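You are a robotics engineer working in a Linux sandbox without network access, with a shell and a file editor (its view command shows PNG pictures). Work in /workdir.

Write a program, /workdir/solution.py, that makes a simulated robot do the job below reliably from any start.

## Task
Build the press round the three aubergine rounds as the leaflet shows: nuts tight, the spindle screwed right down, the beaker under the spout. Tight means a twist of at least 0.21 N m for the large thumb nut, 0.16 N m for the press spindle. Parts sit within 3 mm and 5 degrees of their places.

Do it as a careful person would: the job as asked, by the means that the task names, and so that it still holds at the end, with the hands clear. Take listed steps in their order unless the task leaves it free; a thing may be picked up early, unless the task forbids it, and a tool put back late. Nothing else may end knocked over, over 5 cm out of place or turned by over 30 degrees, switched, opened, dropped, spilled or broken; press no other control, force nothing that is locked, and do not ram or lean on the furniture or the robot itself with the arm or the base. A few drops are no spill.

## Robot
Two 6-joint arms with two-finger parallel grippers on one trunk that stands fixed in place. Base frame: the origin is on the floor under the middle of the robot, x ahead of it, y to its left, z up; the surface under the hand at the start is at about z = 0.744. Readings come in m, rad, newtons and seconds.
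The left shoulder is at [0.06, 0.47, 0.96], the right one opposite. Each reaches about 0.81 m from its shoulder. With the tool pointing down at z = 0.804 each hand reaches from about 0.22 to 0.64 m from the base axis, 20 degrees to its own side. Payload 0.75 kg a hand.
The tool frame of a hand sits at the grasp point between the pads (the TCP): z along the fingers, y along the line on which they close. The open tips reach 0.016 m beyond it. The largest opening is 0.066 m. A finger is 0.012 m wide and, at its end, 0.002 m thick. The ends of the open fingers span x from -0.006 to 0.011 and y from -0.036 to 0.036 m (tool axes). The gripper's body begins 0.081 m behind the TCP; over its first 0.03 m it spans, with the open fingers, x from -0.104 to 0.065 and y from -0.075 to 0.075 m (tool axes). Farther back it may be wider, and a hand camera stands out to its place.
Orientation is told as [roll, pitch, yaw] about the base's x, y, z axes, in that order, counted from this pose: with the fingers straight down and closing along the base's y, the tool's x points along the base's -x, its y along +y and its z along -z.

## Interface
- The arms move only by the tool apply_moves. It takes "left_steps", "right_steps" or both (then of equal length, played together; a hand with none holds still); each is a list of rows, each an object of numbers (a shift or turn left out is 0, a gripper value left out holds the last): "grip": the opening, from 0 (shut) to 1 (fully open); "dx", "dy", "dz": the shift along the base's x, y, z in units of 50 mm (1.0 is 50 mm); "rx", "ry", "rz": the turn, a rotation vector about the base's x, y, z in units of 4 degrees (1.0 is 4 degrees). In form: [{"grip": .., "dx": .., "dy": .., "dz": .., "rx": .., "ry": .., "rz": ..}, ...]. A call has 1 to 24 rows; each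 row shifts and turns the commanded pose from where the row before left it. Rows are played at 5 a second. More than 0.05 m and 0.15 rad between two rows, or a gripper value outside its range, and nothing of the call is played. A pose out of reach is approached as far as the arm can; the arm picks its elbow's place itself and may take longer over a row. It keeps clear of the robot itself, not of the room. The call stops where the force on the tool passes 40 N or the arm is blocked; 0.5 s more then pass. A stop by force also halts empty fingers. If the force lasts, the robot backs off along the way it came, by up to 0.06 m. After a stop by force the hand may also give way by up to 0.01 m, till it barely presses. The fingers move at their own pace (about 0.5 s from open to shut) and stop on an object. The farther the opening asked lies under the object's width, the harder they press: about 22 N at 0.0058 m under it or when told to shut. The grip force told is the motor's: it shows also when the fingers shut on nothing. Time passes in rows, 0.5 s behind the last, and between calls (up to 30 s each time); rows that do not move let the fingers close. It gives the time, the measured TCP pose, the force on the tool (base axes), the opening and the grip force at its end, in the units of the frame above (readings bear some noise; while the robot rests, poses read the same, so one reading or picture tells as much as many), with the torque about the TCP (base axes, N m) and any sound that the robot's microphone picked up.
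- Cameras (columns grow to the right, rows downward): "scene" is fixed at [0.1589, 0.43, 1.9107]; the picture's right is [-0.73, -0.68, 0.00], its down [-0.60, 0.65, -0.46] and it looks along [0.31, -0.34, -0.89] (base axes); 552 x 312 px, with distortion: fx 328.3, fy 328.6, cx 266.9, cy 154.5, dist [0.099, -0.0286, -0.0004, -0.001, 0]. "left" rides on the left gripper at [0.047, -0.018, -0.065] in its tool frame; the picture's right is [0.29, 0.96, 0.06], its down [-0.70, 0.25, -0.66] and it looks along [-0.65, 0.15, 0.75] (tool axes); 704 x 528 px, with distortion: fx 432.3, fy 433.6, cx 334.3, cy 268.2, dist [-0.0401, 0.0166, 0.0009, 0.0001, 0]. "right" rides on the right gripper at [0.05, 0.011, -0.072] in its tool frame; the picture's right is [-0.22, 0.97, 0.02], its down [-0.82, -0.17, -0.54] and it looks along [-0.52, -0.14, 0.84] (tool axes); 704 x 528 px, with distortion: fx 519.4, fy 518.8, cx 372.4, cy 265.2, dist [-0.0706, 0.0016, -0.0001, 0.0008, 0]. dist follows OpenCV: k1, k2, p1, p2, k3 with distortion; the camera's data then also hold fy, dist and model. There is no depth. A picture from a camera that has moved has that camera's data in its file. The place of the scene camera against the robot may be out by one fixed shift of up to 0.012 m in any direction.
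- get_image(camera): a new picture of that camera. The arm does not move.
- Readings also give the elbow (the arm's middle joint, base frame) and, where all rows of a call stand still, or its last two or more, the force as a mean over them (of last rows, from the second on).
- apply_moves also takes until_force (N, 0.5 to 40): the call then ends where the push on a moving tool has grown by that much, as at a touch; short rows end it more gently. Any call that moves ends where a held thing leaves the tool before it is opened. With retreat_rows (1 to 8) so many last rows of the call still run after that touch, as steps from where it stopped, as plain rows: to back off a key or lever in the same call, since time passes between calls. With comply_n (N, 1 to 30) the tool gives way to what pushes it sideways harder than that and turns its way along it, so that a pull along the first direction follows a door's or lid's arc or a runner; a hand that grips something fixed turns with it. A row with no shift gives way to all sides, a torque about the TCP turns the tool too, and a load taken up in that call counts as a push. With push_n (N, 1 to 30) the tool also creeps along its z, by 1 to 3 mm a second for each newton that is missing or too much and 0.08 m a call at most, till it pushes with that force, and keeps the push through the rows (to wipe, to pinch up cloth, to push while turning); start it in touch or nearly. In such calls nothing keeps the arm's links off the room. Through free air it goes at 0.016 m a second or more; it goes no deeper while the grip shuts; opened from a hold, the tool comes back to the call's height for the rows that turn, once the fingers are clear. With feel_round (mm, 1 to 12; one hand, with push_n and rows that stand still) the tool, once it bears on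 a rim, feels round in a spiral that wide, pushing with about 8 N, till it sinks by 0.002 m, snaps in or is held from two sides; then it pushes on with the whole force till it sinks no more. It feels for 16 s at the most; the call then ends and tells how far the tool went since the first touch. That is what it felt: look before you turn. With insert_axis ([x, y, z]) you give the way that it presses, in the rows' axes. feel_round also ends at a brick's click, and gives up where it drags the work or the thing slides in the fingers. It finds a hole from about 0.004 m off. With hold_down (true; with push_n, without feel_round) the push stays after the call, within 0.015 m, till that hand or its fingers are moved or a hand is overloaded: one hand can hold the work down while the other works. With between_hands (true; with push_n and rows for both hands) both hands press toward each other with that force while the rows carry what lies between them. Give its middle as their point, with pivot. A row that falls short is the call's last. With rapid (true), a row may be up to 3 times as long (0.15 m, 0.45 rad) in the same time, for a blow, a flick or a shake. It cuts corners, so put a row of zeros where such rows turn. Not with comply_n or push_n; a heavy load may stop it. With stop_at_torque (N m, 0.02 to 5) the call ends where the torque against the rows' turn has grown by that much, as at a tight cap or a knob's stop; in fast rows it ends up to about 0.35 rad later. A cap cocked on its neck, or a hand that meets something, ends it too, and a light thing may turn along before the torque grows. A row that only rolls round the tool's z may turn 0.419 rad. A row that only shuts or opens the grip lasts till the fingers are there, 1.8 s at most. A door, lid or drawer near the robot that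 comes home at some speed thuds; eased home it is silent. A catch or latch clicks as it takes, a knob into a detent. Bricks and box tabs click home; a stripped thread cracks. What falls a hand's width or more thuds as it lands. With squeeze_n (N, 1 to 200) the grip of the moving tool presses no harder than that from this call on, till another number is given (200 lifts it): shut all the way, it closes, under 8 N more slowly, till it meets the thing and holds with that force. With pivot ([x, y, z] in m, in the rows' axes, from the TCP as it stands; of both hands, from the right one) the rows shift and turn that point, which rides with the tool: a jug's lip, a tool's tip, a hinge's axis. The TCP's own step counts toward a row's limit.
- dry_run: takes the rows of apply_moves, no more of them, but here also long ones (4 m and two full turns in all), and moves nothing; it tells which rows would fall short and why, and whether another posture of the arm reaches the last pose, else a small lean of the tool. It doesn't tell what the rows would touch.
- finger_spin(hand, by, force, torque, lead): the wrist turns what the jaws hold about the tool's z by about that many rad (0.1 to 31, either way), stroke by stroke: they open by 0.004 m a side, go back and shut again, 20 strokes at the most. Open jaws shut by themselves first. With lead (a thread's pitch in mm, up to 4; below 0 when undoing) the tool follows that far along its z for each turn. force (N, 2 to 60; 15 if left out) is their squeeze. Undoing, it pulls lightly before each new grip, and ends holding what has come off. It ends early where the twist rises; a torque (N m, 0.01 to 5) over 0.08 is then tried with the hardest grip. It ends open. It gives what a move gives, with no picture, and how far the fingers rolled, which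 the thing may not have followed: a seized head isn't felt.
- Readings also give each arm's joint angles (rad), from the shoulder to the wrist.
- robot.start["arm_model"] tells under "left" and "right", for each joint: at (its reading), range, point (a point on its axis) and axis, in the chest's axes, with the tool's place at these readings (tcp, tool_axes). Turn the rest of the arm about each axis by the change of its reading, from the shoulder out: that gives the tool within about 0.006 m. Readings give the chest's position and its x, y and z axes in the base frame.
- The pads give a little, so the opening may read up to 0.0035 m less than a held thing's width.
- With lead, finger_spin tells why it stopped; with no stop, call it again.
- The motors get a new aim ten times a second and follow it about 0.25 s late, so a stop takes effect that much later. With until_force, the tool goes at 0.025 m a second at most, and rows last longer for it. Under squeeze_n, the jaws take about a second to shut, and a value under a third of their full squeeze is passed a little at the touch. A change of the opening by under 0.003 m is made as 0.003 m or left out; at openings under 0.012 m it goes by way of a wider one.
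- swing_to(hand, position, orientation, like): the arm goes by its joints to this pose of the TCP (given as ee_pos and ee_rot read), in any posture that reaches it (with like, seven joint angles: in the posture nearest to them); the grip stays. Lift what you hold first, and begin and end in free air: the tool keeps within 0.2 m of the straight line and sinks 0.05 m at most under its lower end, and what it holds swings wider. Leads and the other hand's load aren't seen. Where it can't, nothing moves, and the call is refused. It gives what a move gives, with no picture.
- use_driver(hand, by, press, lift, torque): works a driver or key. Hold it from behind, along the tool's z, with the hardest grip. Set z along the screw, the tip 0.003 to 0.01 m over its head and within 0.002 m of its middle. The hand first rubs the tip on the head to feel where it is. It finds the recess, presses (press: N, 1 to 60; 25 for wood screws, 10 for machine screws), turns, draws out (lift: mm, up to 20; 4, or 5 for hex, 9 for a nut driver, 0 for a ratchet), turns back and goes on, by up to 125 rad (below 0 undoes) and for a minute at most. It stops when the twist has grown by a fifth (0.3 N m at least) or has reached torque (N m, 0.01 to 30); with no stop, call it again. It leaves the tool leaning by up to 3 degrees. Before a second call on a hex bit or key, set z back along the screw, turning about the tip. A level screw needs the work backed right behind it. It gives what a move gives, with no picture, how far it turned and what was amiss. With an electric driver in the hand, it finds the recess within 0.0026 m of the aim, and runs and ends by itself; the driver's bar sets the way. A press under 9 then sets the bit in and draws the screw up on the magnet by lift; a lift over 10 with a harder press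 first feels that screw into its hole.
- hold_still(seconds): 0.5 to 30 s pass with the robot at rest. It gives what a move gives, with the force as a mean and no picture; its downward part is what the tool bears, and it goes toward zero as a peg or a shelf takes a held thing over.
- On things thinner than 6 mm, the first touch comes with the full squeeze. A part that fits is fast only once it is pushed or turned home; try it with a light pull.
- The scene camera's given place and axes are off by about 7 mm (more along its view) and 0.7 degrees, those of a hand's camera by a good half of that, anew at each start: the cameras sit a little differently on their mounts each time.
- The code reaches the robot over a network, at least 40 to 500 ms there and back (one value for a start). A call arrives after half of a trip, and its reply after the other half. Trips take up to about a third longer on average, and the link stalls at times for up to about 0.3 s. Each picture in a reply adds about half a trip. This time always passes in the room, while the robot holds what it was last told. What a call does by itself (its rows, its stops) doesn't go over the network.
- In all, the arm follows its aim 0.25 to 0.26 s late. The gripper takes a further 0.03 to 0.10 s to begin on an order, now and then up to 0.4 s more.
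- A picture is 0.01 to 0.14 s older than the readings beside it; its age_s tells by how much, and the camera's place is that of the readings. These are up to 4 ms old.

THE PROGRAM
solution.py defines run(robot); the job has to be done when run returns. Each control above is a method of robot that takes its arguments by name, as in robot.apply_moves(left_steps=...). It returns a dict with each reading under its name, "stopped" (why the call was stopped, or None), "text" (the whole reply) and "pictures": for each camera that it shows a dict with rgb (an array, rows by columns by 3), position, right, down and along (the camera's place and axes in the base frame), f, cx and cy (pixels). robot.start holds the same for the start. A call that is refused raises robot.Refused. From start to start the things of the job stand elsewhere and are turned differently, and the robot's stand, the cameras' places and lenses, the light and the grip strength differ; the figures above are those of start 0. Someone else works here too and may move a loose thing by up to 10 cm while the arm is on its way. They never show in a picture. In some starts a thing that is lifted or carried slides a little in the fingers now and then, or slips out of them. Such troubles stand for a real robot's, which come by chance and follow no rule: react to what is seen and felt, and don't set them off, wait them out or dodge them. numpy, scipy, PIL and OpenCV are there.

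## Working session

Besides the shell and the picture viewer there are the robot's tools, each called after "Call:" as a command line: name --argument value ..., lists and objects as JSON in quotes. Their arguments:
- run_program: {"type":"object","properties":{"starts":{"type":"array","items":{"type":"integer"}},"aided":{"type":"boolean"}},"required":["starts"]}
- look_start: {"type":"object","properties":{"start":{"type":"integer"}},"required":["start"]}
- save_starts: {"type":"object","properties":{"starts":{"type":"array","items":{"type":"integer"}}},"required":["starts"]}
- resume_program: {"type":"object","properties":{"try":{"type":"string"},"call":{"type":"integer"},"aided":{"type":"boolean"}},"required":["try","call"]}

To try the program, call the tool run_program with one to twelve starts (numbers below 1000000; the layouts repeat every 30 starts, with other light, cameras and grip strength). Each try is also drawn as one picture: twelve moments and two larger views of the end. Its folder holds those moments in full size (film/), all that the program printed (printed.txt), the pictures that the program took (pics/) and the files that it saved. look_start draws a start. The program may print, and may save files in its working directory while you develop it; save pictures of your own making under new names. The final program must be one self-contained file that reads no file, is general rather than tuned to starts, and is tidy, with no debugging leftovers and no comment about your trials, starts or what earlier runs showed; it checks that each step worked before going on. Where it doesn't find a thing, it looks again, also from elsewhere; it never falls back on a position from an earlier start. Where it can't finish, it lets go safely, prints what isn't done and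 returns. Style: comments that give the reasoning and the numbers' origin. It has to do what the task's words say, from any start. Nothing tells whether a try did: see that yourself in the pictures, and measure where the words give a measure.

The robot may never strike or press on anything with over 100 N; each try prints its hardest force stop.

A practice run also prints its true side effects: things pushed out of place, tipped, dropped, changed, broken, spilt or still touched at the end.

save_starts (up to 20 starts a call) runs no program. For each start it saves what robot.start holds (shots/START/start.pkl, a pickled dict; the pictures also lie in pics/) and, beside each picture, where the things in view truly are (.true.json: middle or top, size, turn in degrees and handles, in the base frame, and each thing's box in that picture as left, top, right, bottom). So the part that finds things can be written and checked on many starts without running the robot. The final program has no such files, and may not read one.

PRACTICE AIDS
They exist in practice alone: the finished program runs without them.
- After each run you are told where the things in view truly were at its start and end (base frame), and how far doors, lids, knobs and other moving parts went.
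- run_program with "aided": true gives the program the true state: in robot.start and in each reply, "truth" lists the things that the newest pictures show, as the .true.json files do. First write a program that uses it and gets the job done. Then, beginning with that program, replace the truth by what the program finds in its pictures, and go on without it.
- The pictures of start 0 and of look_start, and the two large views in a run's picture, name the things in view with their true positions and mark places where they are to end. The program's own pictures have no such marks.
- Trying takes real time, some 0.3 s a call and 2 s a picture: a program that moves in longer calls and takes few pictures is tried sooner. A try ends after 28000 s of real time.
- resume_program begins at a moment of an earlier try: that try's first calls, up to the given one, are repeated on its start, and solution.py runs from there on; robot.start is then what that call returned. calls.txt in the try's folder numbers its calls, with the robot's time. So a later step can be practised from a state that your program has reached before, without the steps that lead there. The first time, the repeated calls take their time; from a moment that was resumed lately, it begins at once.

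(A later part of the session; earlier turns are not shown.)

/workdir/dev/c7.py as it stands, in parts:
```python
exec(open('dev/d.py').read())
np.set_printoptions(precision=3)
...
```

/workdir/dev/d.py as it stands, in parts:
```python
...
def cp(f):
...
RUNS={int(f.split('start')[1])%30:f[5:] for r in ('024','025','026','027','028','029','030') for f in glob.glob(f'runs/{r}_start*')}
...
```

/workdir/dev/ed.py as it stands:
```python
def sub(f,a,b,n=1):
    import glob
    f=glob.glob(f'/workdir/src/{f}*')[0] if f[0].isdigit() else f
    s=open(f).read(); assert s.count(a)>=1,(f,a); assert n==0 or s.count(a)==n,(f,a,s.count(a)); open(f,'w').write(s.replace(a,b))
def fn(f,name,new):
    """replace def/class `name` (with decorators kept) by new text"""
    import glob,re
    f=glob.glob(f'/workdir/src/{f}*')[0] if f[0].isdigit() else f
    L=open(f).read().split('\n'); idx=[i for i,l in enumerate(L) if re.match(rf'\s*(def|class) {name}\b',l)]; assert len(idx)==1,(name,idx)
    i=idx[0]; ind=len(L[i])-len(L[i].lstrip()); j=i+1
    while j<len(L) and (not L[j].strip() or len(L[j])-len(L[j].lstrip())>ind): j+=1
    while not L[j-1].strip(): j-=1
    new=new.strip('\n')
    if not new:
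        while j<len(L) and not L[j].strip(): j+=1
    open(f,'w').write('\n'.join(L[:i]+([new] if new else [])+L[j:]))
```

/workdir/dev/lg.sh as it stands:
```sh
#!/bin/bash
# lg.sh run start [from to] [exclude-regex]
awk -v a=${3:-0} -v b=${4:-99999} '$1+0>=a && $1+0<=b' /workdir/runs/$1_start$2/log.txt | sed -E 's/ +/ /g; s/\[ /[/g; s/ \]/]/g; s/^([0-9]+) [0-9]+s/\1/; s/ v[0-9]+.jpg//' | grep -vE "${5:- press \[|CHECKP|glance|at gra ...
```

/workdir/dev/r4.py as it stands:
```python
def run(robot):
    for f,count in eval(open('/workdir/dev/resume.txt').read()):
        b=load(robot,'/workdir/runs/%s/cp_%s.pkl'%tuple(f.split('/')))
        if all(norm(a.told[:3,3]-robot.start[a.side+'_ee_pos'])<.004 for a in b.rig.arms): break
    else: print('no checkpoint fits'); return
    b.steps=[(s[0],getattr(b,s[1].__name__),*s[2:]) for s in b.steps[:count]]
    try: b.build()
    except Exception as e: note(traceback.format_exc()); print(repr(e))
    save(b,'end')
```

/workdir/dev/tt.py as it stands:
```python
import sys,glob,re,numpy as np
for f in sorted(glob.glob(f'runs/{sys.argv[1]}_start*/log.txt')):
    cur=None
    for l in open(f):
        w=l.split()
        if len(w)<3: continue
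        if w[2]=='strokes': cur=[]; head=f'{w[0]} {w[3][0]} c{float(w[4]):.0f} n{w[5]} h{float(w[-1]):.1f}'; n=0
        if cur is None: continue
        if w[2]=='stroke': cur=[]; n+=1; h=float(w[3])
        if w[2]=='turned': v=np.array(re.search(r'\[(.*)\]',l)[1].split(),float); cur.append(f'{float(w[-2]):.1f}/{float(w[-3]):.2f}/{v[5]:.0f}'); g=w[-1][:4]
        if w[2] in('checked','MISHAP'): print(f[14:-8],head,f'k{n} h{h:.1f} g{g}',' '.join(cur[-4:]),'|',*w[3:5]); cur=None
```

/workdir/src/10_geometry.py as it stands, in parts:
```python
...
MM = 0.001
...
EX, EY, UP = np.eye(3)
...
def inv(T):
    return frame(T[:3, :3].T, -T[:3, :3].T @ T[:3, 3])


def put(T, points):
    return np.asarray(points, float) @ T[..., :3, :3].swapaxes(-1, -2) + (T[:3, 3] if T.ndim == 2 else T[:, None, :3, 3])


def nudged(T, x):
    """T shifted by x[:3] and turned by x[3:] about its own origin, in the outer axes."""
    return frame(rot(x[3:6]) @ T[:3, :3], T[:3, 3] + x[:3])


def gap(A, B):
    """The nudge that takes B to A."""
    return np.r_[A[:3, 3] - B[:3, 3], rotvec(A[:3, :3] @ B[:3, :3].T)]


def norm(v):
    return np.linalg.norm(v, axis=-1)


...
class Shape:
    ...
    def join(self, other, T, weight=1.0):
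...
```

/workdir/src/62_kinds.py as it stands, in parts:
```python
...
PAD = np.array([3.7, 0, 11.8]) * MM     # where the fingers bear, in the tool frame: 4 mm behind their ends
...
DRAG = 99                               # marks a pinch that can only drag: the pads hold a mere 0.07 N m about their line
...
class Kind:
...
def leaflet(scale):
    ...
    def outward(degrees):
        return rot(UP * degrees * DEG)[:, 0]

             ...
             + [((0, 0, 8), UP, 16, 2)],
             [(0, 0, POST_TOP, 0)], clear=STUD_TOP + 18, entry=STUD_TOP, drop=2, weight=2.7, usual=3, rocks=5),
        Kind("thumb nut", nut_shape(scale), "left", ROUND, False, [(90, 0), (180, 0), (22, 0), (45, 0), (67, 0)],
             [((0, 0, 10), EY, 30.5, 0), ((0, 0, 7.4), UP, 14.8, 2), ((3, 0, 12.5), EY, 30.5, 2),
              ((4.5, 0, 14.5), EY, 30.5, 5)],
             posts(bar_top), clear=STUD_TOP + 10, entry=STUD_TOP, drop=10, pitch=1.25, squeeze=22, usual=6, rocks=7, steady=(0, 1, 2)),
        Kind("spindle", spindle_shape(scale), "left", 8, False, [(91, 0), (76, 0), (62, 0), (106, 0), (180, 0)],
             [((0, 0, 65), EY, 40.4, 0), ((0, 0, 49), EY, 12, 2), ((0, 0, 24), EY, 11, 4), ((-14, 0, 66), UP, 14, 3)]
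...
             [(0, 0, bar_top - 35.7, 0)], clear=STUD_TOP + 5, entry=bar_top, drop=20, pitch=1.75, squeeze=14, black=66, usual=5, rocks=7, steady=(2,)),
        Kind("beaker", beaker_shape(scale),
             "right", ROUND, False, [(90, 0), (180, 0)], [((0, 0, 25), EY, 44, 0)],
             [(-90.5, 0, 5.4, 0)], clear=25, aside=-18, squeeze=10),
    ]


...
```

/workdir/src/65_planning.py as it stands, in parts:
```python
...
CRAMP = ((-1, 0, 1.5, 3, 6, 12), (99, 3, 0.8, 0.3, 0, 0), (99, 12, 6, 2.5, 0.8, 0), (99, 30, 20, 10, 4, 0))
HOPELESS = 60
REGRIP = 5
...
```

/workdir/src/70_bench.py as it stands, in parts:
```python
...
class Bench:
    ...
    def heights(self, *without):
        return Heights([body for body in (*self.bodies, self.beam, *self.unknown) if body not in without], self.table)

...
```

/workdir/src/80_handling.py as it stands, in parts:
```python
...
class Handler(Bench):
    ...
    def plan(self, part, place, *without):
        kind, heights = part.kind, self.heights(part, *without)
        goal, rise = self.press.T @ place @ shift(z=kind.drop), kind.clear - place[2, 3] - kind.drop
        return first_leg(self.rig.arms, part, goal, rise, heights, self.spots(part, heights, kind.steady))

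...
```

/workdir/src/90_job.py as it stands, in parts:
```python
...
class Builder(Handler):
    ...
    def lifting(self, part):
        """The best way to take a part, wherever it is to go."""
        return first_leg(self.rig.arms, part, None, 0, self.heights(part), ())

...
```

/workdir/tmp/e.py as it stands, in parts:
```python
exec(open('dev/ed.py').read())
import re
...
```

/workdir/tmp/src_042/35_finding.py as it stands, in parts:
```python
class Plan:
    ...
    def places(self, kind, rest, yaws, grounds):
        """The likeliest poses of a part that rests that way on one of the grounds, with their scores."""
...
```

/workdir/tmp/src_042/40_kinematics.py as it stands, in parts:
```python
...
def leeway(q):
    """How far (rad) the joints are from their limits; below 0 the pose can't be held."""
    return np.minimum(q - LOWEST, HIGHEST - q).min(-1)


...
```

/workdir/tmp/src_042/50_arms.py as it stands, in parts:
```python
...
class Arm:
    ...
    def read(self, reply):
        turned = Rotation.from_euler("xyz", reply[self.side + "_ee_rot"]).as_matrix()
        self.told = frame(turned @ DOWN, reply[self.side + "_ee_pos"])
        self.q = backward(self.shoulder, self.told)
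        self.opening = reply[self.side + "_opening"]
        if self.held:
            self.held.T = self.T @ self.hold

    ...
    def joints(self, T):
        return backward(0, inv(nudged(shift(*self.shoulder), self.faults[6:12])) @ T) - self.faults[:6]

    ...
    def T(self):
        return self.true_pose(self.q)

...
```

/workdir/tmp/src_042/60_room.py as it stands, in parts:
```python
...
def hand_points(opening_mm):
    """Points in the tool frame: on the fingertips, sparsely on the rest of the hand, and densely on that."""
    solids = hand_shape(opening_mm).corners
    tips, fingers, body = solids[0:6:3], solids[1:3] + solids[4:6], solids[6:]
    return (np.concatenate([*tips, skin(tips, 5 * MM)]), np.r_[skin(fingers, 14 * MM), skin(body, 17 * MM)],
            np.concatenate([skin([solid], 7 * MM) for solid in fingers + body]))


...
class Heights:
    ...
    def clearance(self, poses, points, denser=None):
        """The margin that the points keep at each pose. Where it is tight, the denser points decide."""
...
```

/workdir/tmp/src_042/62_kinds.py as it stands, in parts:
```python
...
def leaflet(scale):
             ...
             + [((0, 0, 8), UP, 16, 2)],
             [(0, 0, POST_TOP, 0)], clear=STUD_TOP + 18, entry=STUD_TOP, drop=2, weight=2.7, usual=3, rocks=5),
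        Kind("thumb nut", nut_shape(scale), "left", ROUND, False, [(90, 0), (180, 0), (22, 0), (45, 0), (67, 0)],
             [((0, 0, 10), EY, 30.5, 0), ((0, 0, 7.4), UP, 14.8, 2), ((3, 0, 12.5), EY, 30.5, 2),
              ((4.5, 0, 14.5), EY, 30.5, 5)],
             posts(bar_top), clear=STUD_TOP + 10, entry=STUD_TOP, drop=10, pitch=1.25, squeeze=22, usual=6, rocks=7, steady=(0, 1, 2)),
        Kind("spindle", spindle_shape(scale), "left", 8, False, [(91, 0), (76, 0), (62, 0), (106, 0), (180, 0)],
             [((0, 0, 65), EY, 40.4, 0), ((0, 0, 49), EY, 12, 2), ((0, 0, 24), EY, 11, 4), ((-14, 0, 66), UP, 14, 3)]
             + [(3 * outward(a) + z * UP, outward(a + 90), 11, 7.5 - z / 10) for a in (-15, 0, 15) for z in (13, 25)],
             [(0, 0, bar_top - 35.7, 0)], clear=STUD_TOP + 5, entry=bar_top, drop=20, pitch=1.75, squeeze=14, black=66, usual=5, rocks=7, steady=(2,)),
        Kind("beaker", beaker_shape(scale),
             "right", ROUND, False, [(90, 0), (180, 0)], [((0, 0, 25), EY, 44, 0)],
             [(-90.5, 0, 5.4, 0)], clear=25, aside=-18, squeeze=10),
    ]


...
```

View /workdir/tmp/a.png

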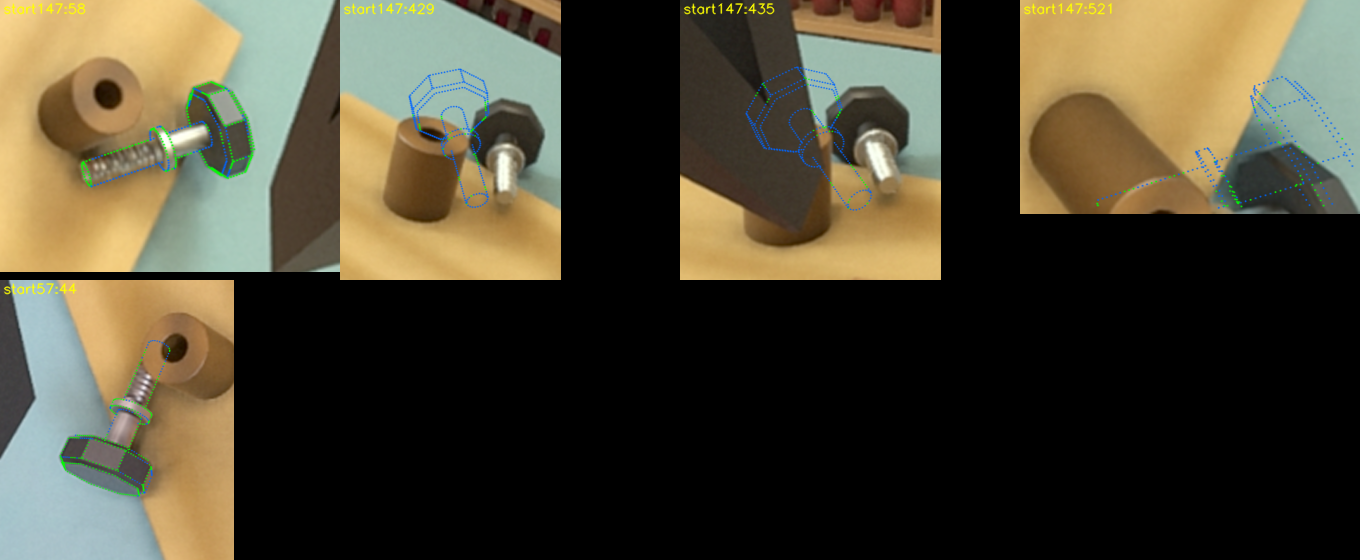

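```bash
cd /workdir; python - <<'EOF'
exec(open('dev/ed.py').read())
sub('62','''             + [(3 * outward(a) + z * UP, outward(a + 90), 11, 7.5 - z / 10) for a in (-15, 0, 15) for z in (13, 25)],''',
'''             + [(3 * outward(a) + z * UP, outward(a + 90), 11, cost)
                for a in (-15, 0, 15) for z, cost in ((25, 5), (13, 6.2), (4, DRAG))],''')
EOF
cat > tmp/t.py <<'EOF'
exec(open('dev/d.py').read())
b=cp('043_start147/end')
p=[p for p in b.parts if p.kind.name=='spindle'][0]; kind=p.kind; arm=b.rig.left
h=b.heights(p); T0=p.T; rng=np.random.default_rng(int(sys.argv[1]))
for n in range(4):
    t=time.time()
    p.T=nudged(T0,(n>0 or sys.argv[1]!='0')*rng.normal(size=6)*[.002,.002,0,0,0,.08])
    leg=b.plan(p,kind.places[0]); P=leg.pose; pts=hand_points(round(leg.opening/MM)); g=leg.grasp
    print(gap(p.T,T0)[[0,1,5]],round(leg.cost,1),g.cost,(put(g.tool,PAD)*1000).round(),round(leg.opening*1000),P[:3,2].round(2),P[2,1].round(2),round(leeway(arm.joints(P)),2),h.clearance(P[None],pts[0]),h.clearance(P[None],*pts[1:]),round(time.time()-t))
EOF
python tmp/t.py 0 > tmp/o0 & python tmp/t.py 1 > tmp/o1; wait; cat tmp/o0 tmp/o1
```

```text
[0. 0. 0.] 33.2 99 [3. 1. 4.] 21 [ 0.78  0.36 -0.51] 0.25 0.01 [0.] [0.] 7
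[0.0026 0.0019 0.0033] 55.1 99 [ 3. -1.  4.] 21 [ 0.74  0.37 -0.56] -0.64 0.0 [0.] [1.5] 7
[-0.0047 -0.0004 -0.0253] 23.6 99 [3. 1. 4.] 21 [ 0.76  0.4  -0.51] 0.25 0.0 [1.5] [1.5] 7
[0.0008 0.0021 0.0281] 48.9 99 [ 3. -1.  4.] 21 [ 0.75  0.39 -0.54] -0.52 0.0 [0.] [0.] 7
[0.0007 0.0016 0.0357] 59.7 99 [ 3. -1.  4.] 21 [ 0.72  0.28 -0.63] -0.64 0.06 [0.] [0.] 7
[-0.0011  0.0012  0.0437] 40.0 99 [3. 0. 4.] 21 [ 0.73  0.29 -0.62] 0.66 0.06 [0.] [1.5] 7
[-0.0015 -0.0003 -0.0234] 30.8 99 [3. 0. 4.] 21 [ 0.76  0.38 -0.53] -0.01 0.0 [0.] [0.] 7
[-0.0016 -0.0005  0.0805] 33.9 99 [3. 1. 4.] 21 [ 0.7   0.33 -0.63] -0.51 0.03 [0.] [1.5] 7
```

```bash
cd /workdir; sed -i 's/^HOPELESS = 60/HOPELESS = 80/' src/65_planning.py; grep CHECKPOINT runs/043_start147/log.txt | tail -3; echo "[('043_start147/04',1),('043_start147/end',1)]" > dev/resume.txt; ./build.sh dev/h.py dev/r4.py; tail -2 runs/043_start147/calls.txt | cut -c1-100; python - <<'EOF'
exec(open('dev/d.py').read())
b=cp('043_start147/survey'); e=cp('043_start147/end')
p=[p for p in b.parts if p.kind.name=='spindle'][0]; kind=p.kind; arm=b.rig.left
h=b.heights(p)
leg=b.lifting(p); P=leg.pose; pts=hand_points(round(leg.opening/MM)); g=leg.grasp
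print(round(leg.cost,1),g.cost,(put(g.tool,PAD)*1000).round(),round(leg.opening*1000),P[:3,2].round(2),P[2,1].round(2),round(leeway(arm.joints(P)),2),h.clearance(P[None],pts[0]),h.clearance(P[None],*pts[1:]))
EOF
grep -E "board moved" runs/043*/log.txt | cut -c1-120
```

```text
981 2834s CHECKPOINT 05 
1131 3491s CHECKPOINT 04 
1185 3737s CHECKPOINT end 
2553 solution.py
1184 2816.8 s apply_moves
1185 2820.2 s apply_moves
8.2 0 [ 0.  0. 63.] 49 [ 0.69  0.09 -0.72] 0.36 0.04 [6.] [6.]
runs/043_start125/log.txt:118 456s board moved [-5.12  2.09  0.02  0.01 -0.06  4.25] 
runs/043_start126/log.txt:111 439s board moved [-3.15  1.21 -0.02 -0.05  0.03  4.56] 
runs/043_start129/log.txt:113 386s board moved [-5.87  1.18  0.02  0.06 -0.04  4.4 ] 
runs/043_start144/log.txt:109 456s board moved [-0.96 -1.56  0.   -0.04 -0.02 -0.98] 
runs/043_start145/log.txt:113 471s board moved [-0.35  0.59 -0.04 -0.1  -0.02  1.54] 
runs/043_start147/log.txt:112 446s board moved [-2.04 -1.58  0.   -0.05 -0.02  2.28] 
runs/043_start148/log.txt:139 553s board moved [-7.04  3.23 -0.03 -0.03 -0.04  5.71] 
runs/043_start149/log.txt:111 430s board moved [ 0.29  1.57 -0.02 -0.12  0.1  -0.16] 
```

```bash
cd /workdir; python - <<'EOF'
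exec(open('dev/d.py').read())
for n in range(30):
    b=cp(RUNS[n]+'/survey'); o=[]
    for p in b.parts:
        P=put(inv(b.board.T)@p.T,np.concatenate(p.shape.corners))/b.board.shape.mm
        if P[:,0].max()>192 or abs(P[:,1]).max()>435: o.append(f"{p.kind.name[-7:]} x{P[:,0].min():.0f}..{P[:,0].max():.0f} y{P[:,1].mean():.0f} z{P[:,2].min():.0f} up{p.T[2,2]:.2f} d{min(norm(p.middle-a.shoulder) for a in b.rig.arms):.2f}")
    print(n,' | '.join(o))
EOF
```

```text
0 spindle x151..214 y380 z-4 up0.31 d0.67 | sleeve x52..77 y-470 z-11 up1.00 d0.63
1 spindle x250..293 y376 z-13 up0.24 d0.75 | hoop x98..300 y-305 z-1 up1.00 d0.73
2 
3 spindle x175..251 y349 z-13 up0.06 d0.68 | hoop x81..199 y-366 z0 up1.00 d0.71 | sleeve x-14..15 y-486 z-14 up-0.00 d0.57
4 sleeve x13..38 y-467 z-11 up1.00 d0.48
5 spindle x140..205 y426 z-8 up0.38 d0.61 | umb nut x175..207 y340 z1 up1.00 d0.64 | hoop x69..255 y-337 z1 up1.00 d0.73 | sleeve x-2..23 y-460 z-12 up1.00 d0.57
6 rossbar x-19..85 y465 z-10 up1.00 d0.57 | umb nut x175..207 y218 z1 up1.00 d0.74 | spindle x163..239 y452 z-13 up0.15 d0.72
7 spindle x138..215 y458 z-11 up0.24 d0.68 | umb nut x197..230 y335 z-11 up0.93 d0.73 | sleeve x-41..-16 y-476 z-12 up1.00 d0.47 | sleeve x109..145 y-485 z-12 up-0.01 d0.61
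8 umb nut x164..195 y240 z0 up1.00 d0.75 | spindle x163..222 y352 z-9 up0.42 d0.74 | sleeve x29..57 y-474 z-12 up-0.00 d0.58 | hoop x104..222 y-383 z1 up1.00 d0.69
9 rossbar x-40..169 y472 z-13 up0.91 d0.59 | umb nut x169..201 y323 z0 up1.00 d0.71 | spindle x204..281 y355 z-14 up0.22 d0.76 | sleeve x34..59 y-453 z-12 up1.00 d0.58 | sleeve x121..147 y-431 z-0 up1.00 d0.66
10 spindle x110..159 y436 z-11 up-0.04 d0.67 | sleeve x3..29 y-438 z-0 up1.00 d0.55 | hoop x75..222 y-267 z-1 up1.00 d0.72
11 sleeve x47..72 y-466 z-13 up1.00 d0.63 | hoop x126..244 y-397 z-12 up0.99 d0.75
12 spindle x172..248 y373 z-13 up0.06 d0.76 | hoop x25..197 y-274 z1 up1.00 d0.65
13 rossbar x15..93 y458 z-13 up0.99 d0.55 | hoop x84..202 y-268 z-0 up1.00 d0.69 | spindle x161..235 y352 z-13 up0.00 d0.70
14 spindle x131..185 y478 z-9 up0.21 d0.68 | hoop x71..201 y-277 z0 up1.00 d0.73
15 spindle x167..243 y346 z-11 up0.45 d0.72 | sleeve x66..91 y-435 z0 up1.00 d0.58
16 umb nut x195..229 y255 z-11 up0.93 d0.75 | sleeve x3..29 y-436 z-1 up1.00 d0.57 | sleeve x80..106 y-425 z-1 up1.00 d0.64 | hoop x126..244 y-324 z1 up1.00 d0.76
17 rossbar x-25..176 y414 z1 up1.00 d0.59 | umb nut x196..229 y350 z-10 up0.93 d0.72 | umb nut x175..208 y216 z-8 up0.94 d0.73 | spindle x179..256 y459 z-13 up0.26 d0.72 | sleeve x75..100 y-433 z0 up1.00 d0.59 | hoop x82..200 y-291 z1 up1.00 d0.68
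18 spindle x162..237 y385 z-11 up-0.00 d0.70 | sleeve x28..53 y-454 z-12 up1.00 d0.57 | sleeve x92..117 y-428 z-0 up1.00 d0.63
19 rossbar x8..217 y459 z-12 up0.82 d0.61 | sleeve x-38..-13 y-433 z-2 up1.00 d0.54 | sleeve x14..39 y-455 z-14 up1.00 d0.58 | hoop x78..274 y-376 z-0 up1.00 d0.73
20 spindle x165..236 y337 z-13 up0.47 d0.67 | sleeve x-1..24 y-457 z-12 up1.00 d0.58 | hoop x69..271 y-381 z1 up1.00 d0.74
21 rossbar x5..212 y485 z-12 up1.00 d0.58 | spindle x154..231 y360 z-12 up-0.00 d0.66 | umb nut x195..224 y267 z-12 up0.66 d0.70 | hoop x67..198 y-259 z-2 up1.00 d0.69 | sleeve x59..84 y-460 z-12 up1.00 d0.60 | sleeve x-23..2 y-467 z-14 up1.00 d0.53
22 spindle x116..160 y404 z-1 up0.30 d0.59 | umb nut x159..192 y320 z-0 up1.00 d0.62 | hoop x101..219 y-335 z1 up1.00 d0.75 | sleeve x97..123 y-467 z-12 up1.00 d0.67 | sleeve x26..53 y-473 z-12 up0.01 d0.61
23 rossbar x-15..193 y391 z1 up1.00 d0.59 | spindle x181..243 y342 z-13 up0.45 d0.72
24 rossbar x39..111 y420 z0 up1.00 d0.62 | umb nut x170..201 y248 z0 up1.00 d0.73 | spindle x123..165 y408 z0 up0.24 d0.68 | sleeve x48..74 y-464 z-12 up1.00 d0.58 | hoop x66..199 y-270 z-1 up1.00 d0.70
25 rossbar x14..70 y350 z0 up1.00 d0.60 | umb nut x163..194 y288 z0 up1.00 d0.73 | spindle x145..219 y432 z-9 up0.04 d0.72 | sleeve x50..75 y-424 z1 up1.00 d0.59 | hoop x109..264 y-322 z1 up1.00 d0.73
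26 rossbar x-62..144 y469 z-10 up0.99 d0.59 | umb nut x196..228 y324 z-13 up1.00 d0.75 | spindle x187..247 y448 z-8 up0.23 d0.74 | sleeve x-60..-34 y-433 z-3 up1.00 d0.48 | hoop x73..274 y-379 z-0 up1.00 d0.68
27 spindle x153..218 y357 z-0 up0.27 d0.73 | sleeve x-21..5 y-466 z-13 up1.00 d0.49 | sleeve x35..62 y-482 z-13 up-0.00 d0.54
28 rossbar x-4..148 y350 z-0 up1.00 d0.58 | umb nut x196..230 y252 z-12 up0.93 d0.74 | spindle x175..252 y342 z-13 up0.45 d0.72 | sleeve x79..104 y-454 z-10 up1.00 d0.65 | hoop x69..202 y-286 z-0 up1.00 d0.72
29 spindle x100..169 y411 z-0 up0.27 d0.59 | sleeve x0..26 y-454 z-13 up1.00 d0.56 | hoop x85..202 y-284 z-0 up1.00 d0.73
```

Call:
resume_program --try "043_start147" --call 1131 --aided true

```text
start 147: the program ran to its end; ended at 2945 s after 124 calls; force stops 0; side effects: ap base was pushed out of place; picture: runs/044_start147/film.png
truly, at the start (base frame, m): aubergine round middle [0.466, -0.134, 0.761], turned -175.0 degrees; aubergine round middle [0.454, -0.204, 0.761], turned -95.0 degrees; aubergine round middle [0.447, -0.291, 0.761], turned -95.0 degrees; post sleeve middle [0.516, -0.404, 0.764], turned 35.0 degrees; post sleeve middle [0.568, -0.425, 0.752], turned -3.0 degrees; press hoop middle [0.667, -0.227, 0.759], turned -120.0 degrees; press stave middle [0.489, 0.223, 0.8], turned 85.0 degrees; press stave middle [0.468, 0.283, 0.8], turned 87.0 degrees; press stave middle [0.499, 0.339, 0.8], turned 85.0 degrees; press stave middle [0.504, 0.396, 0.8], turned -95.0 degrees; press stave middle [0.554, 0.218, 0.8], turned 85.0 degrees; press stave middle [0.559, 0.275, 0.8], turned 87.0 degrees; press stave middle [0.564, 0.333, 0.8], turned -96.0 degrees; press stave middle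 [0.547, 0.409, 0.8], turned 92.0 degrees; pressing plate middle [0.536, -0.222, 0.771], turned -36.0 degrees; press crossbar middle [0.629, 0.303, 0.76], turned -80.0 degrees
truly, at the end (base frame, m): post sleeve middle [0.454, 0.151, 0.838], turned 96.0 degrees; press hoop middle [0.474, 0.071, 0.869], turned -77.0 degrees; press stave middle [0.497, 0.109, 0.856], turned -31.0 degrees; press stave middle [0.451, 0.033, 0.856], turned 149.0 degrees; press stave middle [0.436, 0.095, 0.856], turned -121.0 degrees; press stave middle [0.431, 0.061, 0.856], turned 103.0 degrees; press stave middle [0.517, 0.082, 0.856], turned 104.0 degrees; press stave middle [0.484, 0.028, 0.856], turned -167.0 degrees; press stave middle [0.463, 0.115, 0.856], turned -167.0 degrees; pressing plate middle [0.474, 0.072, 0.894], turned -97.0 degrees; press crossbar middle [0.475, 0.071, 0.943], turned -76.0 degrees; drip beaker middle [0.555, -0.088, 0.77], turned 20.0 degrees; large thumb nut middle [0.493, -0.008, 0.958], turned -20.0 degrees; large thumb nut middle [0.455, 0.151, 0.958], turned 28.0 degrees; press spindle middle [0.475, 0.071, 0.961], turned 171.0 degrees
```

```bash
cd /workdir; W=170 bash dev/lg.sh 044 147; for s in 144 145 148 149 125 126 129; do echo -n "$s: "; grep " plan " runs/043_start$s/log.txt | sed -E 's/.* plan (.*) (left|right) ([0-9.]+) .*/\3 \1/' | sort -rn | head -3 | tr '\n' ';'; echo; done; python dev/tt.py 043 | cut -c1-160 | head -30
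```

```text
1136 followed spindle 0.270 [0. 0. 0. 0. 0. 0.]
1136 MISHAP the spindle is not where it was ['persist', 'fit', 'fetch', 'locate'] 
1148 spindle [1. 0.93 0.86 0.81 0.62 0.48 0.48 0.45 0.41 0.4 0.4 0.4 0.39 0.36 0.36 0.34 0.31 0.31] 
1148 confirming spindle 1.098 [0.77 0.34 0.76] 
1152 followed spindle 0.462 [1.01 -0.6 0.3 31.33 -1.76 15.01]
1152 hunted 0.760 0.364 0
1156 followed spindle 0.496 [-0.62 0.09 1.29 -1.02 -0.87 2.01]
1159 plan spindle left 31.107 10.598 [-0.48 -0.13 0.87] [0.77 0.36 -0.52] True 
1162 gripped 10.300 10.598 [-1.04 0.47 -1.23 -2.55 2.81 2.45] 
1162 nearer [(inf, 0), (np.int64(1223), 33), (np.int64(1757), 33), (np.int64(1375), 29), (np.int64(1037), 25), (np.int64(785), 24), (np.int64(785), 25), (np.int64(758), 2
1172 followed spindle 0.270 [0. 0. 0. 0. 0. 0.]
1172 MISHAP the spindle is not where it was ['persist', 'fit', 'fetch', 'locate'] 
1185 spindle [1.15 1.04 0.95 0.87 0.59 0.53 0.52 0.52 0.5 0.48 0.47 0.47 0.47 0.46 0.46 0.45 0.45 0.39] 
1185 confirming spindle 1.254 [0.7 0.28 0.77] 
1189 followed spindle 0.407 [0.73 -1.93 -0.27 -53.56 -34.35 -2.27]
1189 hunted 0.700 0.286 0
1194 followed spindle 0.409 [0.58 1.31 -0.45 67.37 -4.36 19.27]
1197 plan spindle left 8.799 38.925 [0.87 0. 0.5] [0.69 0.2 -0.7] True 
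1202 gripped 38.600 38.925 [-1.72 0.66 -4.18 3.03 10.85 -0.91] 
1212 followed spindle 0.396 [0.01 3.5 -3.41 82.41 -18.35 -5.72]
1224 followed spindle 0.535 [-1.08 -1.44 0.42 7.13 0.52 -4.27]
1226 plan spindle left 1.364 38.925 [0.92 0. -0.38] [0. -0.14 -0.99] False 
1229 gripped 38.800 38.925 [-0.14 -0.94 0.13 -2.98 -0.72 2.44] 
1230 turn 1.316 
1237 followed spindle 0.462 [-0.35 0.2 -0.04 11.16 1.22 10.18]
1243 followed spindle 0.476 [0.06 -0.41 0.44 3.36 -6.23 -5.39]
1244 peck [0. 0.] [0.92 0.39 -3.38] [5.7 -1.6 4.] 
1245 placed [-0.37 -0.29 -1.36 -0.5 1.26 3.4] 
1253 followed spindle 0.502 [1.08 -0.33 1.85 4.97 -1.31 5.3]
1253 checked 1.140 0.295 [0.97 -0.57 11.12] 
1253 NEXT [] 
144: 7.805 spindle;4.539 hoop;4.274 sleeve;
145: 11.274 spindle;7.121 hoop;6.639 thumb nut;
148: 5.135 hoop;4.914 thumb nut;3.049 stave;
149: 8.624 hoop;6.977 sleeve;3.302 aubergine round;
125: 7.468 hoop;2.462 sleeve;2.047 sleeve;
126: 9.242 spindle;5.969 hoop;5.302 thumb nut;
129: 9.550 spindle;6.581 hoop;6.042 thumb nut;
125 860 l c1 n25 h8.2 k14 h0.3 g19.2 28.1/0.08/-3 28.1/0.28/17 28.6/0.44/31 30.2/0.32/13 | 0.283 0.050
125 1022 l c2 n13 h8.2 k28 h0.0 g21.7 28.1/0.05/6 28.1/0.15/6 28.3/0.50/18 29.9/0.46/18 | 0.313 0.113
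125 1204 l c1 n25 h8.2 k11 h0.0 g14.1 39.0/0.38/21 41.1/0.47/27 | 0.415 0.400
126 897 l c1 n25 h6.3 k12 h0.0 g20.4 26.6/0.06/4 26.6/0.28/17 26.8/0.44/32 28.4/0.36/26 | 1.128 0.473
126 1048 r c3 n13 h6.5 k24 h0.0 g19.2 26.8/0.15/0 26.8/0.31/12 27.2/0.43/23 28.8/0.17/5 | 0.373 0.118
126 1230 l c2 n19 h9.6 k16 h0.5 g14.8 37.0/0.09/-3 37.0/0.14/2 37.0/0.38/4 37.8/0.71/17 | 0.913 0.506
129 905 l c1 n25 h6.1 k12 h0.0 g20.4 26.7/0.11/4 26.7/0.17/11 27.1/0.42/31 28.1/0.36/24 | 0.386 0.227
129 1057 r c3 n13 h5.6 k22 h0.0 g21.8 27.1/0.16/0 27.1/0.25/6 27.1/0.41/18 28.7/0.30/11 | 0.236 0.579
129 1215 l c2 n13 h10.9 k27 h0.3 g15.4 38.6/0.60/27 | 1.147 0.286
144 817 l c1 n25 h9.2 k15 h0.7 g21.1 27.7/0.02/10 27.7/0.09/15 27.7/0.22/16 28.4/0.48/37 | 0.531 0.123
144 952 l c3 n13 h8.8 k29 h0.4 g21.6 28.1/0.05/0 28.1/0.30/8 28.4/0.56/19 29.9/0.39/13 | 0.312 0.206
144 1131 l c1 n19 h10.7 k17 h0.6 g15.9 38.5/0.06/-2 38.5/0.32/8 38.9/0.38/21 41.0/0.53/25 | 1.394 0.348
145 859 l c1 n25 h6.9 k11 h0.9 g21.5 27.9/0.08/-3 27.9/0.22/7 28.2/0.47/24 29.9/0.33/21 | 0.313 0.168
145 984 r c2 n13 h6.8 k22 h0.4 g20.6 27.9/0.04/2 27.9/0.14/-1 28.2/0.46/13 29.2/0.42/16 | 0.409 0.229
145 1161 l c2 n13 h9.5 k22 h0.6 g13.3 38.8/0.08/4 38.8/0.22/8 39.1/0.40/20 40.5/0.50/21 | 1.104 0.218
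147 842 l c1 n25 h8.0 k14 h0.2 g19.1 27.9/0.09/8 27.9/0.14/6 27.9/0.42/25 29.3/0.37/25 | 0.321 0.114
147 981 r c3 n13 h7.0 k27 h0.0 g18.5 27.9/0.18/4 27.9/0.16/5 27.9/0.25/10 29.3/0.28/10 | 0.517 0.324
148 930 l c1 n25 h9.3 k15 h0.7 g23.3 28.4/0.04/7 28.4/0.04/6 28.4/0.30/19 29.5/0.42/31 | 0.361 0.238
148 1074 r c2 n13 h9.2 k30 h0.3 g25.8 29.1/0.60/21 30.5/0.37/11 | 0.264 0.119
148 1253 l c2 n19 h9.0 k14 h0.6 g14.2 39.5/0.21/3 39.5/0.35/4 39.5/0.41/15 41.9/0.44/11 | 0.843 0.227
149 775 l c1 n25 h8.0 k15 h0.0 g20.4 27.9/0.14/4 27.9/0.08/4 27.9/0.34/23 29.1/0.36/24 | 0.350 0.272
149 938 l c1 n19 h8.2 k20 h0.0 g21.7 27.9/0.13/6 28.1/0.34/22 28.8/0.47/33 | 0.622 0.884
149 1095 l c1 n25 h10.3 k13 h0.2 g13.4 41.6/0.25/18 39.6/-0.03/-0 40.3/0.47/29 41.6/0.27/21 | 0.506 0.264
```

```bash
cd /workdir; cat src/10_geometry.py; sed -n 1,35p src/20_shapes.py; sed -n 50,76p src/20_shapes.py; sed -n 86,92p src/20_shapes.py
```

```text
import itertools
from functools import cache, cached_property, lru_cache
from typing import NamedTuple

import cv2
import numpy as np
from scipy.sparse.csgraph import dijkstra
from scipy.spatial import cKDTree
from scipy.spatial.transform import Rotation

MM = 0.001
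DEG = np.pi / 180
EX, EY, UP = np.eye(3)


# ---------------------------------------------------------------- geometry

def frame(R=None, p=(0, 0, 0)):
    T = np.eye(4)
    if R is not None:
        T[:3, :3] = R
    T[:3, 3] = p
    return T


def shift(x=0.0, y=0.0, z=0.0):
    return frame(None, (x, y, z))


def rot(v):
    return cv2.Rodrigues(np.array(v, float))[0]


def rotvec(R):
    return Rotation.from_matrix(R[:3, :3]).as_rotvec()


def turn(axis, angle):
    return frame(rot(np.multiply(axis, angle)))


def inv(T):
    return frame(T[:3, :3].T, -T[:3, :3].T @ T[:3, 3])


def put(T, points):
    return np.asarray(points, float) @ T[..., :3, :3].swapaxes(-1, -2) + (T[:3, 3] if T.ndim == 2 else T[:, None, :3, 3])


def nudged(T, x):
    """T shifted by x[:3] and turned by x[3:] about its own origin, in the outer axes."""
    return frame(rot(x[3:6]) @ T[:3, :3], T[:3, 3] + x[:3])


def gap(A, B):
    """The nudge that takes B to A."""
    return np.r_[A[:3, 3] - B[:3, 3], rotvec(A[:3, :3] @ B[:3, :3].T)]


def norm(v):
    return np.linalg.norm(v, axis=-1)


def unit(v):
    return v / (np.linalg.norm(v, axis=-1, keepdims=True) + 1e-12)


def dot(a, b):
    return (a * b).sum(-1, keepdims=True)


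def heading(v):
    return np.arctan2(v[1], v[0])


def wrap(angle, period=2 * np.pi):
    return (angle + period / 2) % period - period / 2


def angle_between(a, b):
    return np.arctan2(norm(np.cross(a, b)), a @ b)


def ngon(n, apothem):
    a = (np.arange(n) - 0.5) * 2 * np.pi / n
    return np.c_[np.cos(a), np.sin(a)] * apothem / np.cos(np.pi / n)


def rectangle(x, y):
    (x0, x1), (y0, y1) = sorted(x), sorted(y)
    return [(x0, y0), (x1, y0), (x1, y1), (x0, y1)]


class Shape:
    """Convex solids and the edges that a camera sees of them. Built in mm, kept in m."""

    def __init__(self, scale=1.0, step=2.5):
        self.mm = scale * MM
        self.step = step
        self.rows = np.zeros((0, 15))
        self.solids = []
        self.corners = []

    def count(self, length):
        return max(1, round(length / self.step))

    def _add(self, points, tangent, face_a, face_b, bevel, radius, weight):
        n = len(points)
        axes = [np.broadcast_to(v, (n, 3)) for v in (tangent, face_a, face_b)]
        rest = np.tile([bevel * self.mm, radius * self.mm, weight], (n, 1))
        self.rows = np.r_[self.rows, np.hstack([points * self.mm, *axes, rest])]

    def line(self, a, b, face_a=UP, face_b=UP, bevel=0, weight=1, radius=0):
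        a, b = np.array(a, float), np.array(b, float)
        n = self.count(norm(b - a))
        points = a + np.outer((np.arange(n) + 0.5) / n, b - a)
        self._add(points, unit(b - a), face_a, face_b, bevel, radius, weight)
        return self

    def circle(self, r, z, at=(0, 0), face=1, wall=0, bevel=0, weight=1):
        """A round edge of an upper (face 1) or lower face; its wall looks out (1), in (-1) or isn't seen."""
        n = max(20, self.count(2 * np.pi * r))
        a = np.arange(n) * 2 * np.pi / n
        out = np.c_[np.cos(a), np.sin(a), 0 * a]
        self._add(out * r + [*at, z], np.cross(UP, out), UP * face, out * wall if wall else UP * face,
                  bevel, 0, weight)
        return self

    def loft(self, low, high, bevel=0, top=1, foot=1, sides=1):
        """The solid between two level polygons; top, foot and sides weigh its edges."""
        low, high = np.array(low, float), np.array(high, float)
        walls = unit(np.cross(np.roll(low, -1, 0) - low, high - low))
        offsets = np.r_[dot(walls, low)[:, 0], high[0, 2], -low[0, 2]]
        self.solids.append(np.c_[np.r_[walls, [UP, -UP]], offsets * self.mm])
        self.corners.append(np.r_[low, high] * self.mm)
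        for i in range(len(low)):
            if top:
                self.line(high[i - 1], high[i], UP, walls[i - 1], bevel, top)
            if foot:
                self.line(low[i - 1], low[i], -UP, walls[i - 1], bevel, foot)
            if sides:
                self.line(low[i], high[i], walls[i - 1], walls[i], bevel, sides)
        return self

    def prism(self, outline, z0, z1, **edges):
        return self.loft([(*p, z0) for p in outline], [(*p, z1) for p in outline], **edges)

    def box(self, x, y, z, **edges):
        return self.prism(rectangle(x, y), *z, **edges)

    def block(self, x, y, z):
        return self.box(x, y, z, top=0, foot=0, sides=0)

    def cylinder(self, r, z0, z1, at=(0, 0), bevel=0, top=1, foot=1, sides=1):
        self.prism(ngon(16, r * 0.99) + at, z0, z1, top=0, foot=0, sides=0)
        if top:
            self.circle(r, z1, at, 1, 1, bevel, top)
        if foot:
            self.circle(r, z0, at, -1, 1, bevel, foot)
        if sides:
            for side in (1, -1):
                self.line([*at, z0], [*at, z1], weight=sides, radius=side * r)
        return self

    def tube(self, inside, outside, z0, z1, at=(0, 0), corners=20):
        inner, outer = ngon(corners, inside) + at, ngon(corners, outside * 0.995) + at
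        for k in range(corners):
            self.prism([inner[k - 1], outer[k - 1], outer[k], inner[k]], z0, z1, top=0, foot=0, sides=0)
        for z, face in ((z0, -1), (z1, 1)):
            self.circle(outside, z, at, face, wall=1).circle(inside, z, at, face, wall=-1)
        return self

    def join(self, other, T, weight=1.0):
        R = T[:3, :3]
        rows = other.rows.copy()
        rows[:, :12] = (rows[:, :12].reshape(-1, 3) @ R.T).reshape(-1, 12)
        rows[:, :3] += T[:3, 3]
        rows[:, 14] *= weight
        self.rows = np.r_[self.rows, rows[rows[:, 14] > 0]]
        for planes, corners in zip(other.solids, other.corners):
            normals = planes[:, :3] @ R.T
            self.solids.append(np.c_[normals, planes[:, 3] + normals @ T[:3, 3]])
            self.corners.append(put(T, corners))
        return self

    def edges(self, eye):
        """Edge points as seen from eye, their tangents and weights (0 where they face away)."""
        P, T, A, B = (self.rows[:, i:i + 3] for i in (0, 3, 6, 9))
        bevel, radius = self.rows[:, 12:13], self.rows[:, 13:14]
        sight = eye - P
        sees_a, sees_b = dot(sight, A) > 0, dot(sight, B) > 0
        across = sight - T * dot(sight, T)
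        far = norm(across)[:, None] + 1e-9
        aside = np.cross(T, across) / far
        # A rounded edge shows its middle as a crease, but its grazing line as an outline.
        middle = unit(A + B)
        out = np.where(sees_a & sees_b, middle, aside * np.sign(dot(aside, middle)))
        P = P + bevel * (out - (A + B) / (1 + dot(A, B)))
        # The outline of a round wall is where the sight grazes it.
        k = np.clip(radius / far, -0.99, 0.99)
        P = P + radius * (aside * np.sqrt(1 - k * k) + across / far * k)
        soft = sees_a & sees_b & (bevel > 0.8 * MM)
        weight = (sees_a | sees_b | (radius != 0)) * np.where(soft, 0.25, 1.0)
        return P, T, weight[:, 0] * self.rows[:, 14]

    def hides(self, points, eye, grow):
        """Which of the points lie behind this shape, grown by so much, as seen from eye."""
        hidden = np.zeros(len(points), bool)
        ray = unit(points - eye)
        for planes, corners in zip(self.solids, self.corners):
            middle = corners.mean(0)
            reach = norm(corners - middle).max() + abs(grow)
            near = np.flatnonzero((middle - eye) @ (middle - eye) - (ray @ (middle - eye)) ** 2 < reach ** 2)
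            if len(near):
                a = points[near] @ planes[:, :3].T - planes[:, 3] - grow
                b = eye @ planes[:, :3].T - planes[:, 3] - grow
                t = a / (a - b + 1e-12)
                enter = np.where(a > 0, np.where(b > 0, 2, t), 0).max(1)
                leave = np.where((a <= 0) & (b > 0), t, 1).min(1)
                hidden[near] |= enter < leave
        return hidden

    def holds(self, points):
        """Which of the points lie inside this shape."""
        return np.any([(points @ planes[:, :3].T < planes[:, 3]).all(-1) for planes in self.solids], 0)
# ---------------------------------------------------------------- the things
# Sizes are in mm, measured in pictures of a full-size kit; all parts of a kit share one scale.

class Body:
    def __init__(self, shape, T):
        self.shape, self.T = shape, T


POST_Y, POST_TOP, STUD_TOP = 85, 190, 228
BLOCK_TOP, SLOT_BOTTOM, FLOOR = 64, 57.9, 73.9


def base_shape(scale):
    """The origin is under the middle of the foot, the spout points along -x."""
    shape = Shape(scale, 3)
    shape.box((-61.8, 61.8), (-99.8, 99.8), (2.5, 10.4), bevel=2)
    shape.box((-119.1, -61), (-29.7, 29.7), (2.5, 5.4), bevel=1)
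    shape.cylinder(27, 10.4, 49.4, top=0, foot=0, sides=0)
    shape.cylinder(65.9, 49.4, 70, bevel=1).circle(62.6, 70)
    shape.prism(ngon(8, 56.8), 70, FLOOR, foot=0, sides=0)
    shape.box((-78, -64), (-7.9, 7.9), (50.3, 57.8), bevel=1.5)
    for k in range(8):
        slot = put(turn(UP, k * np.pi / 4), [(*p, FLOOR) for p in rectangle((39.45, 52.6), (-13.55, 13.55))])
        for i in range(4):
            shape.line(slot[i - 1], slot[i])
    for side in (1, -1):
        shape.box((-15.7, 15.7), (side * 69, side * 99.4), (10.4, BLOCK_TOP), bevel=1.5, foot=0.2, top=0.5)
        shape.cylinder(7.9, BLOCK_TOP, POST_TOP, (0, side * POST_Y), bevel=1, foot=0)
        shape.cylinder(3.75, POST_TOP, STUD_TOP, (0, side * POST_Y), bevel=1, foot=0)
    return shape


BOARD = 12


def hoop_shape(scale):
    shape = Shape(scale).tube(54.7, 58.7, 0.2, 13.8)
    for side in (1, -1):
        shape.box((-14.9, 14.9), (side * 56, side * 99.8), (0.2, 13.8))
        shape.circle(8.7, 13.8, (0, side * POST_Y)).circle(8.7, 0.2, (0, side * POST_Y), -1)
    return shape


def plate_shape(scale):
    shape = Shape(scale, 2).cylinder(36.8, 0, 11.8, bevel=0.7, foot=0).circle(36.8, 1.5, face=-1, wall=1)
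    return shape.cylinder(11.4, 11.8, 40.4, bevel=0.7, foot=0.5)


def crossbar_shape(scale):
    shape = Shape(scale).box((-15.9, 15.9), (-103, 103), (0.1, 15.9))
    for (z, face), (y, r) in itertools.product(((15.9, 1), (0.1, -1)), ((0, 6.6), (POST_Y, 4.5), (-POST_Y, 4.5))):
        shape.circle(r, z, (0, y), face)
    return shape


def nut_shape(scale):
    shape = Shape(scale, 1.5).prism(ngon(12, 15.5), 4.8, 14.8, sides=0).cylinder(9.3, 0, 4.8, top=0)
    for side in (1, -1):
        shape.line((0, 0, 4.8), (0, 0, 14.8), radius=15.8 * side)
    return shape.circle(4.1, 14.8).circle(4.1, 0, face=-1)




def finger_section(z, x0, x1, inner, outer, taper):
    return [(x0, inner, z), (x1, inner, z), (x1 - taper, outer, z), (x0 + taper, outer, z)]


def fingers_shape(opening):
```

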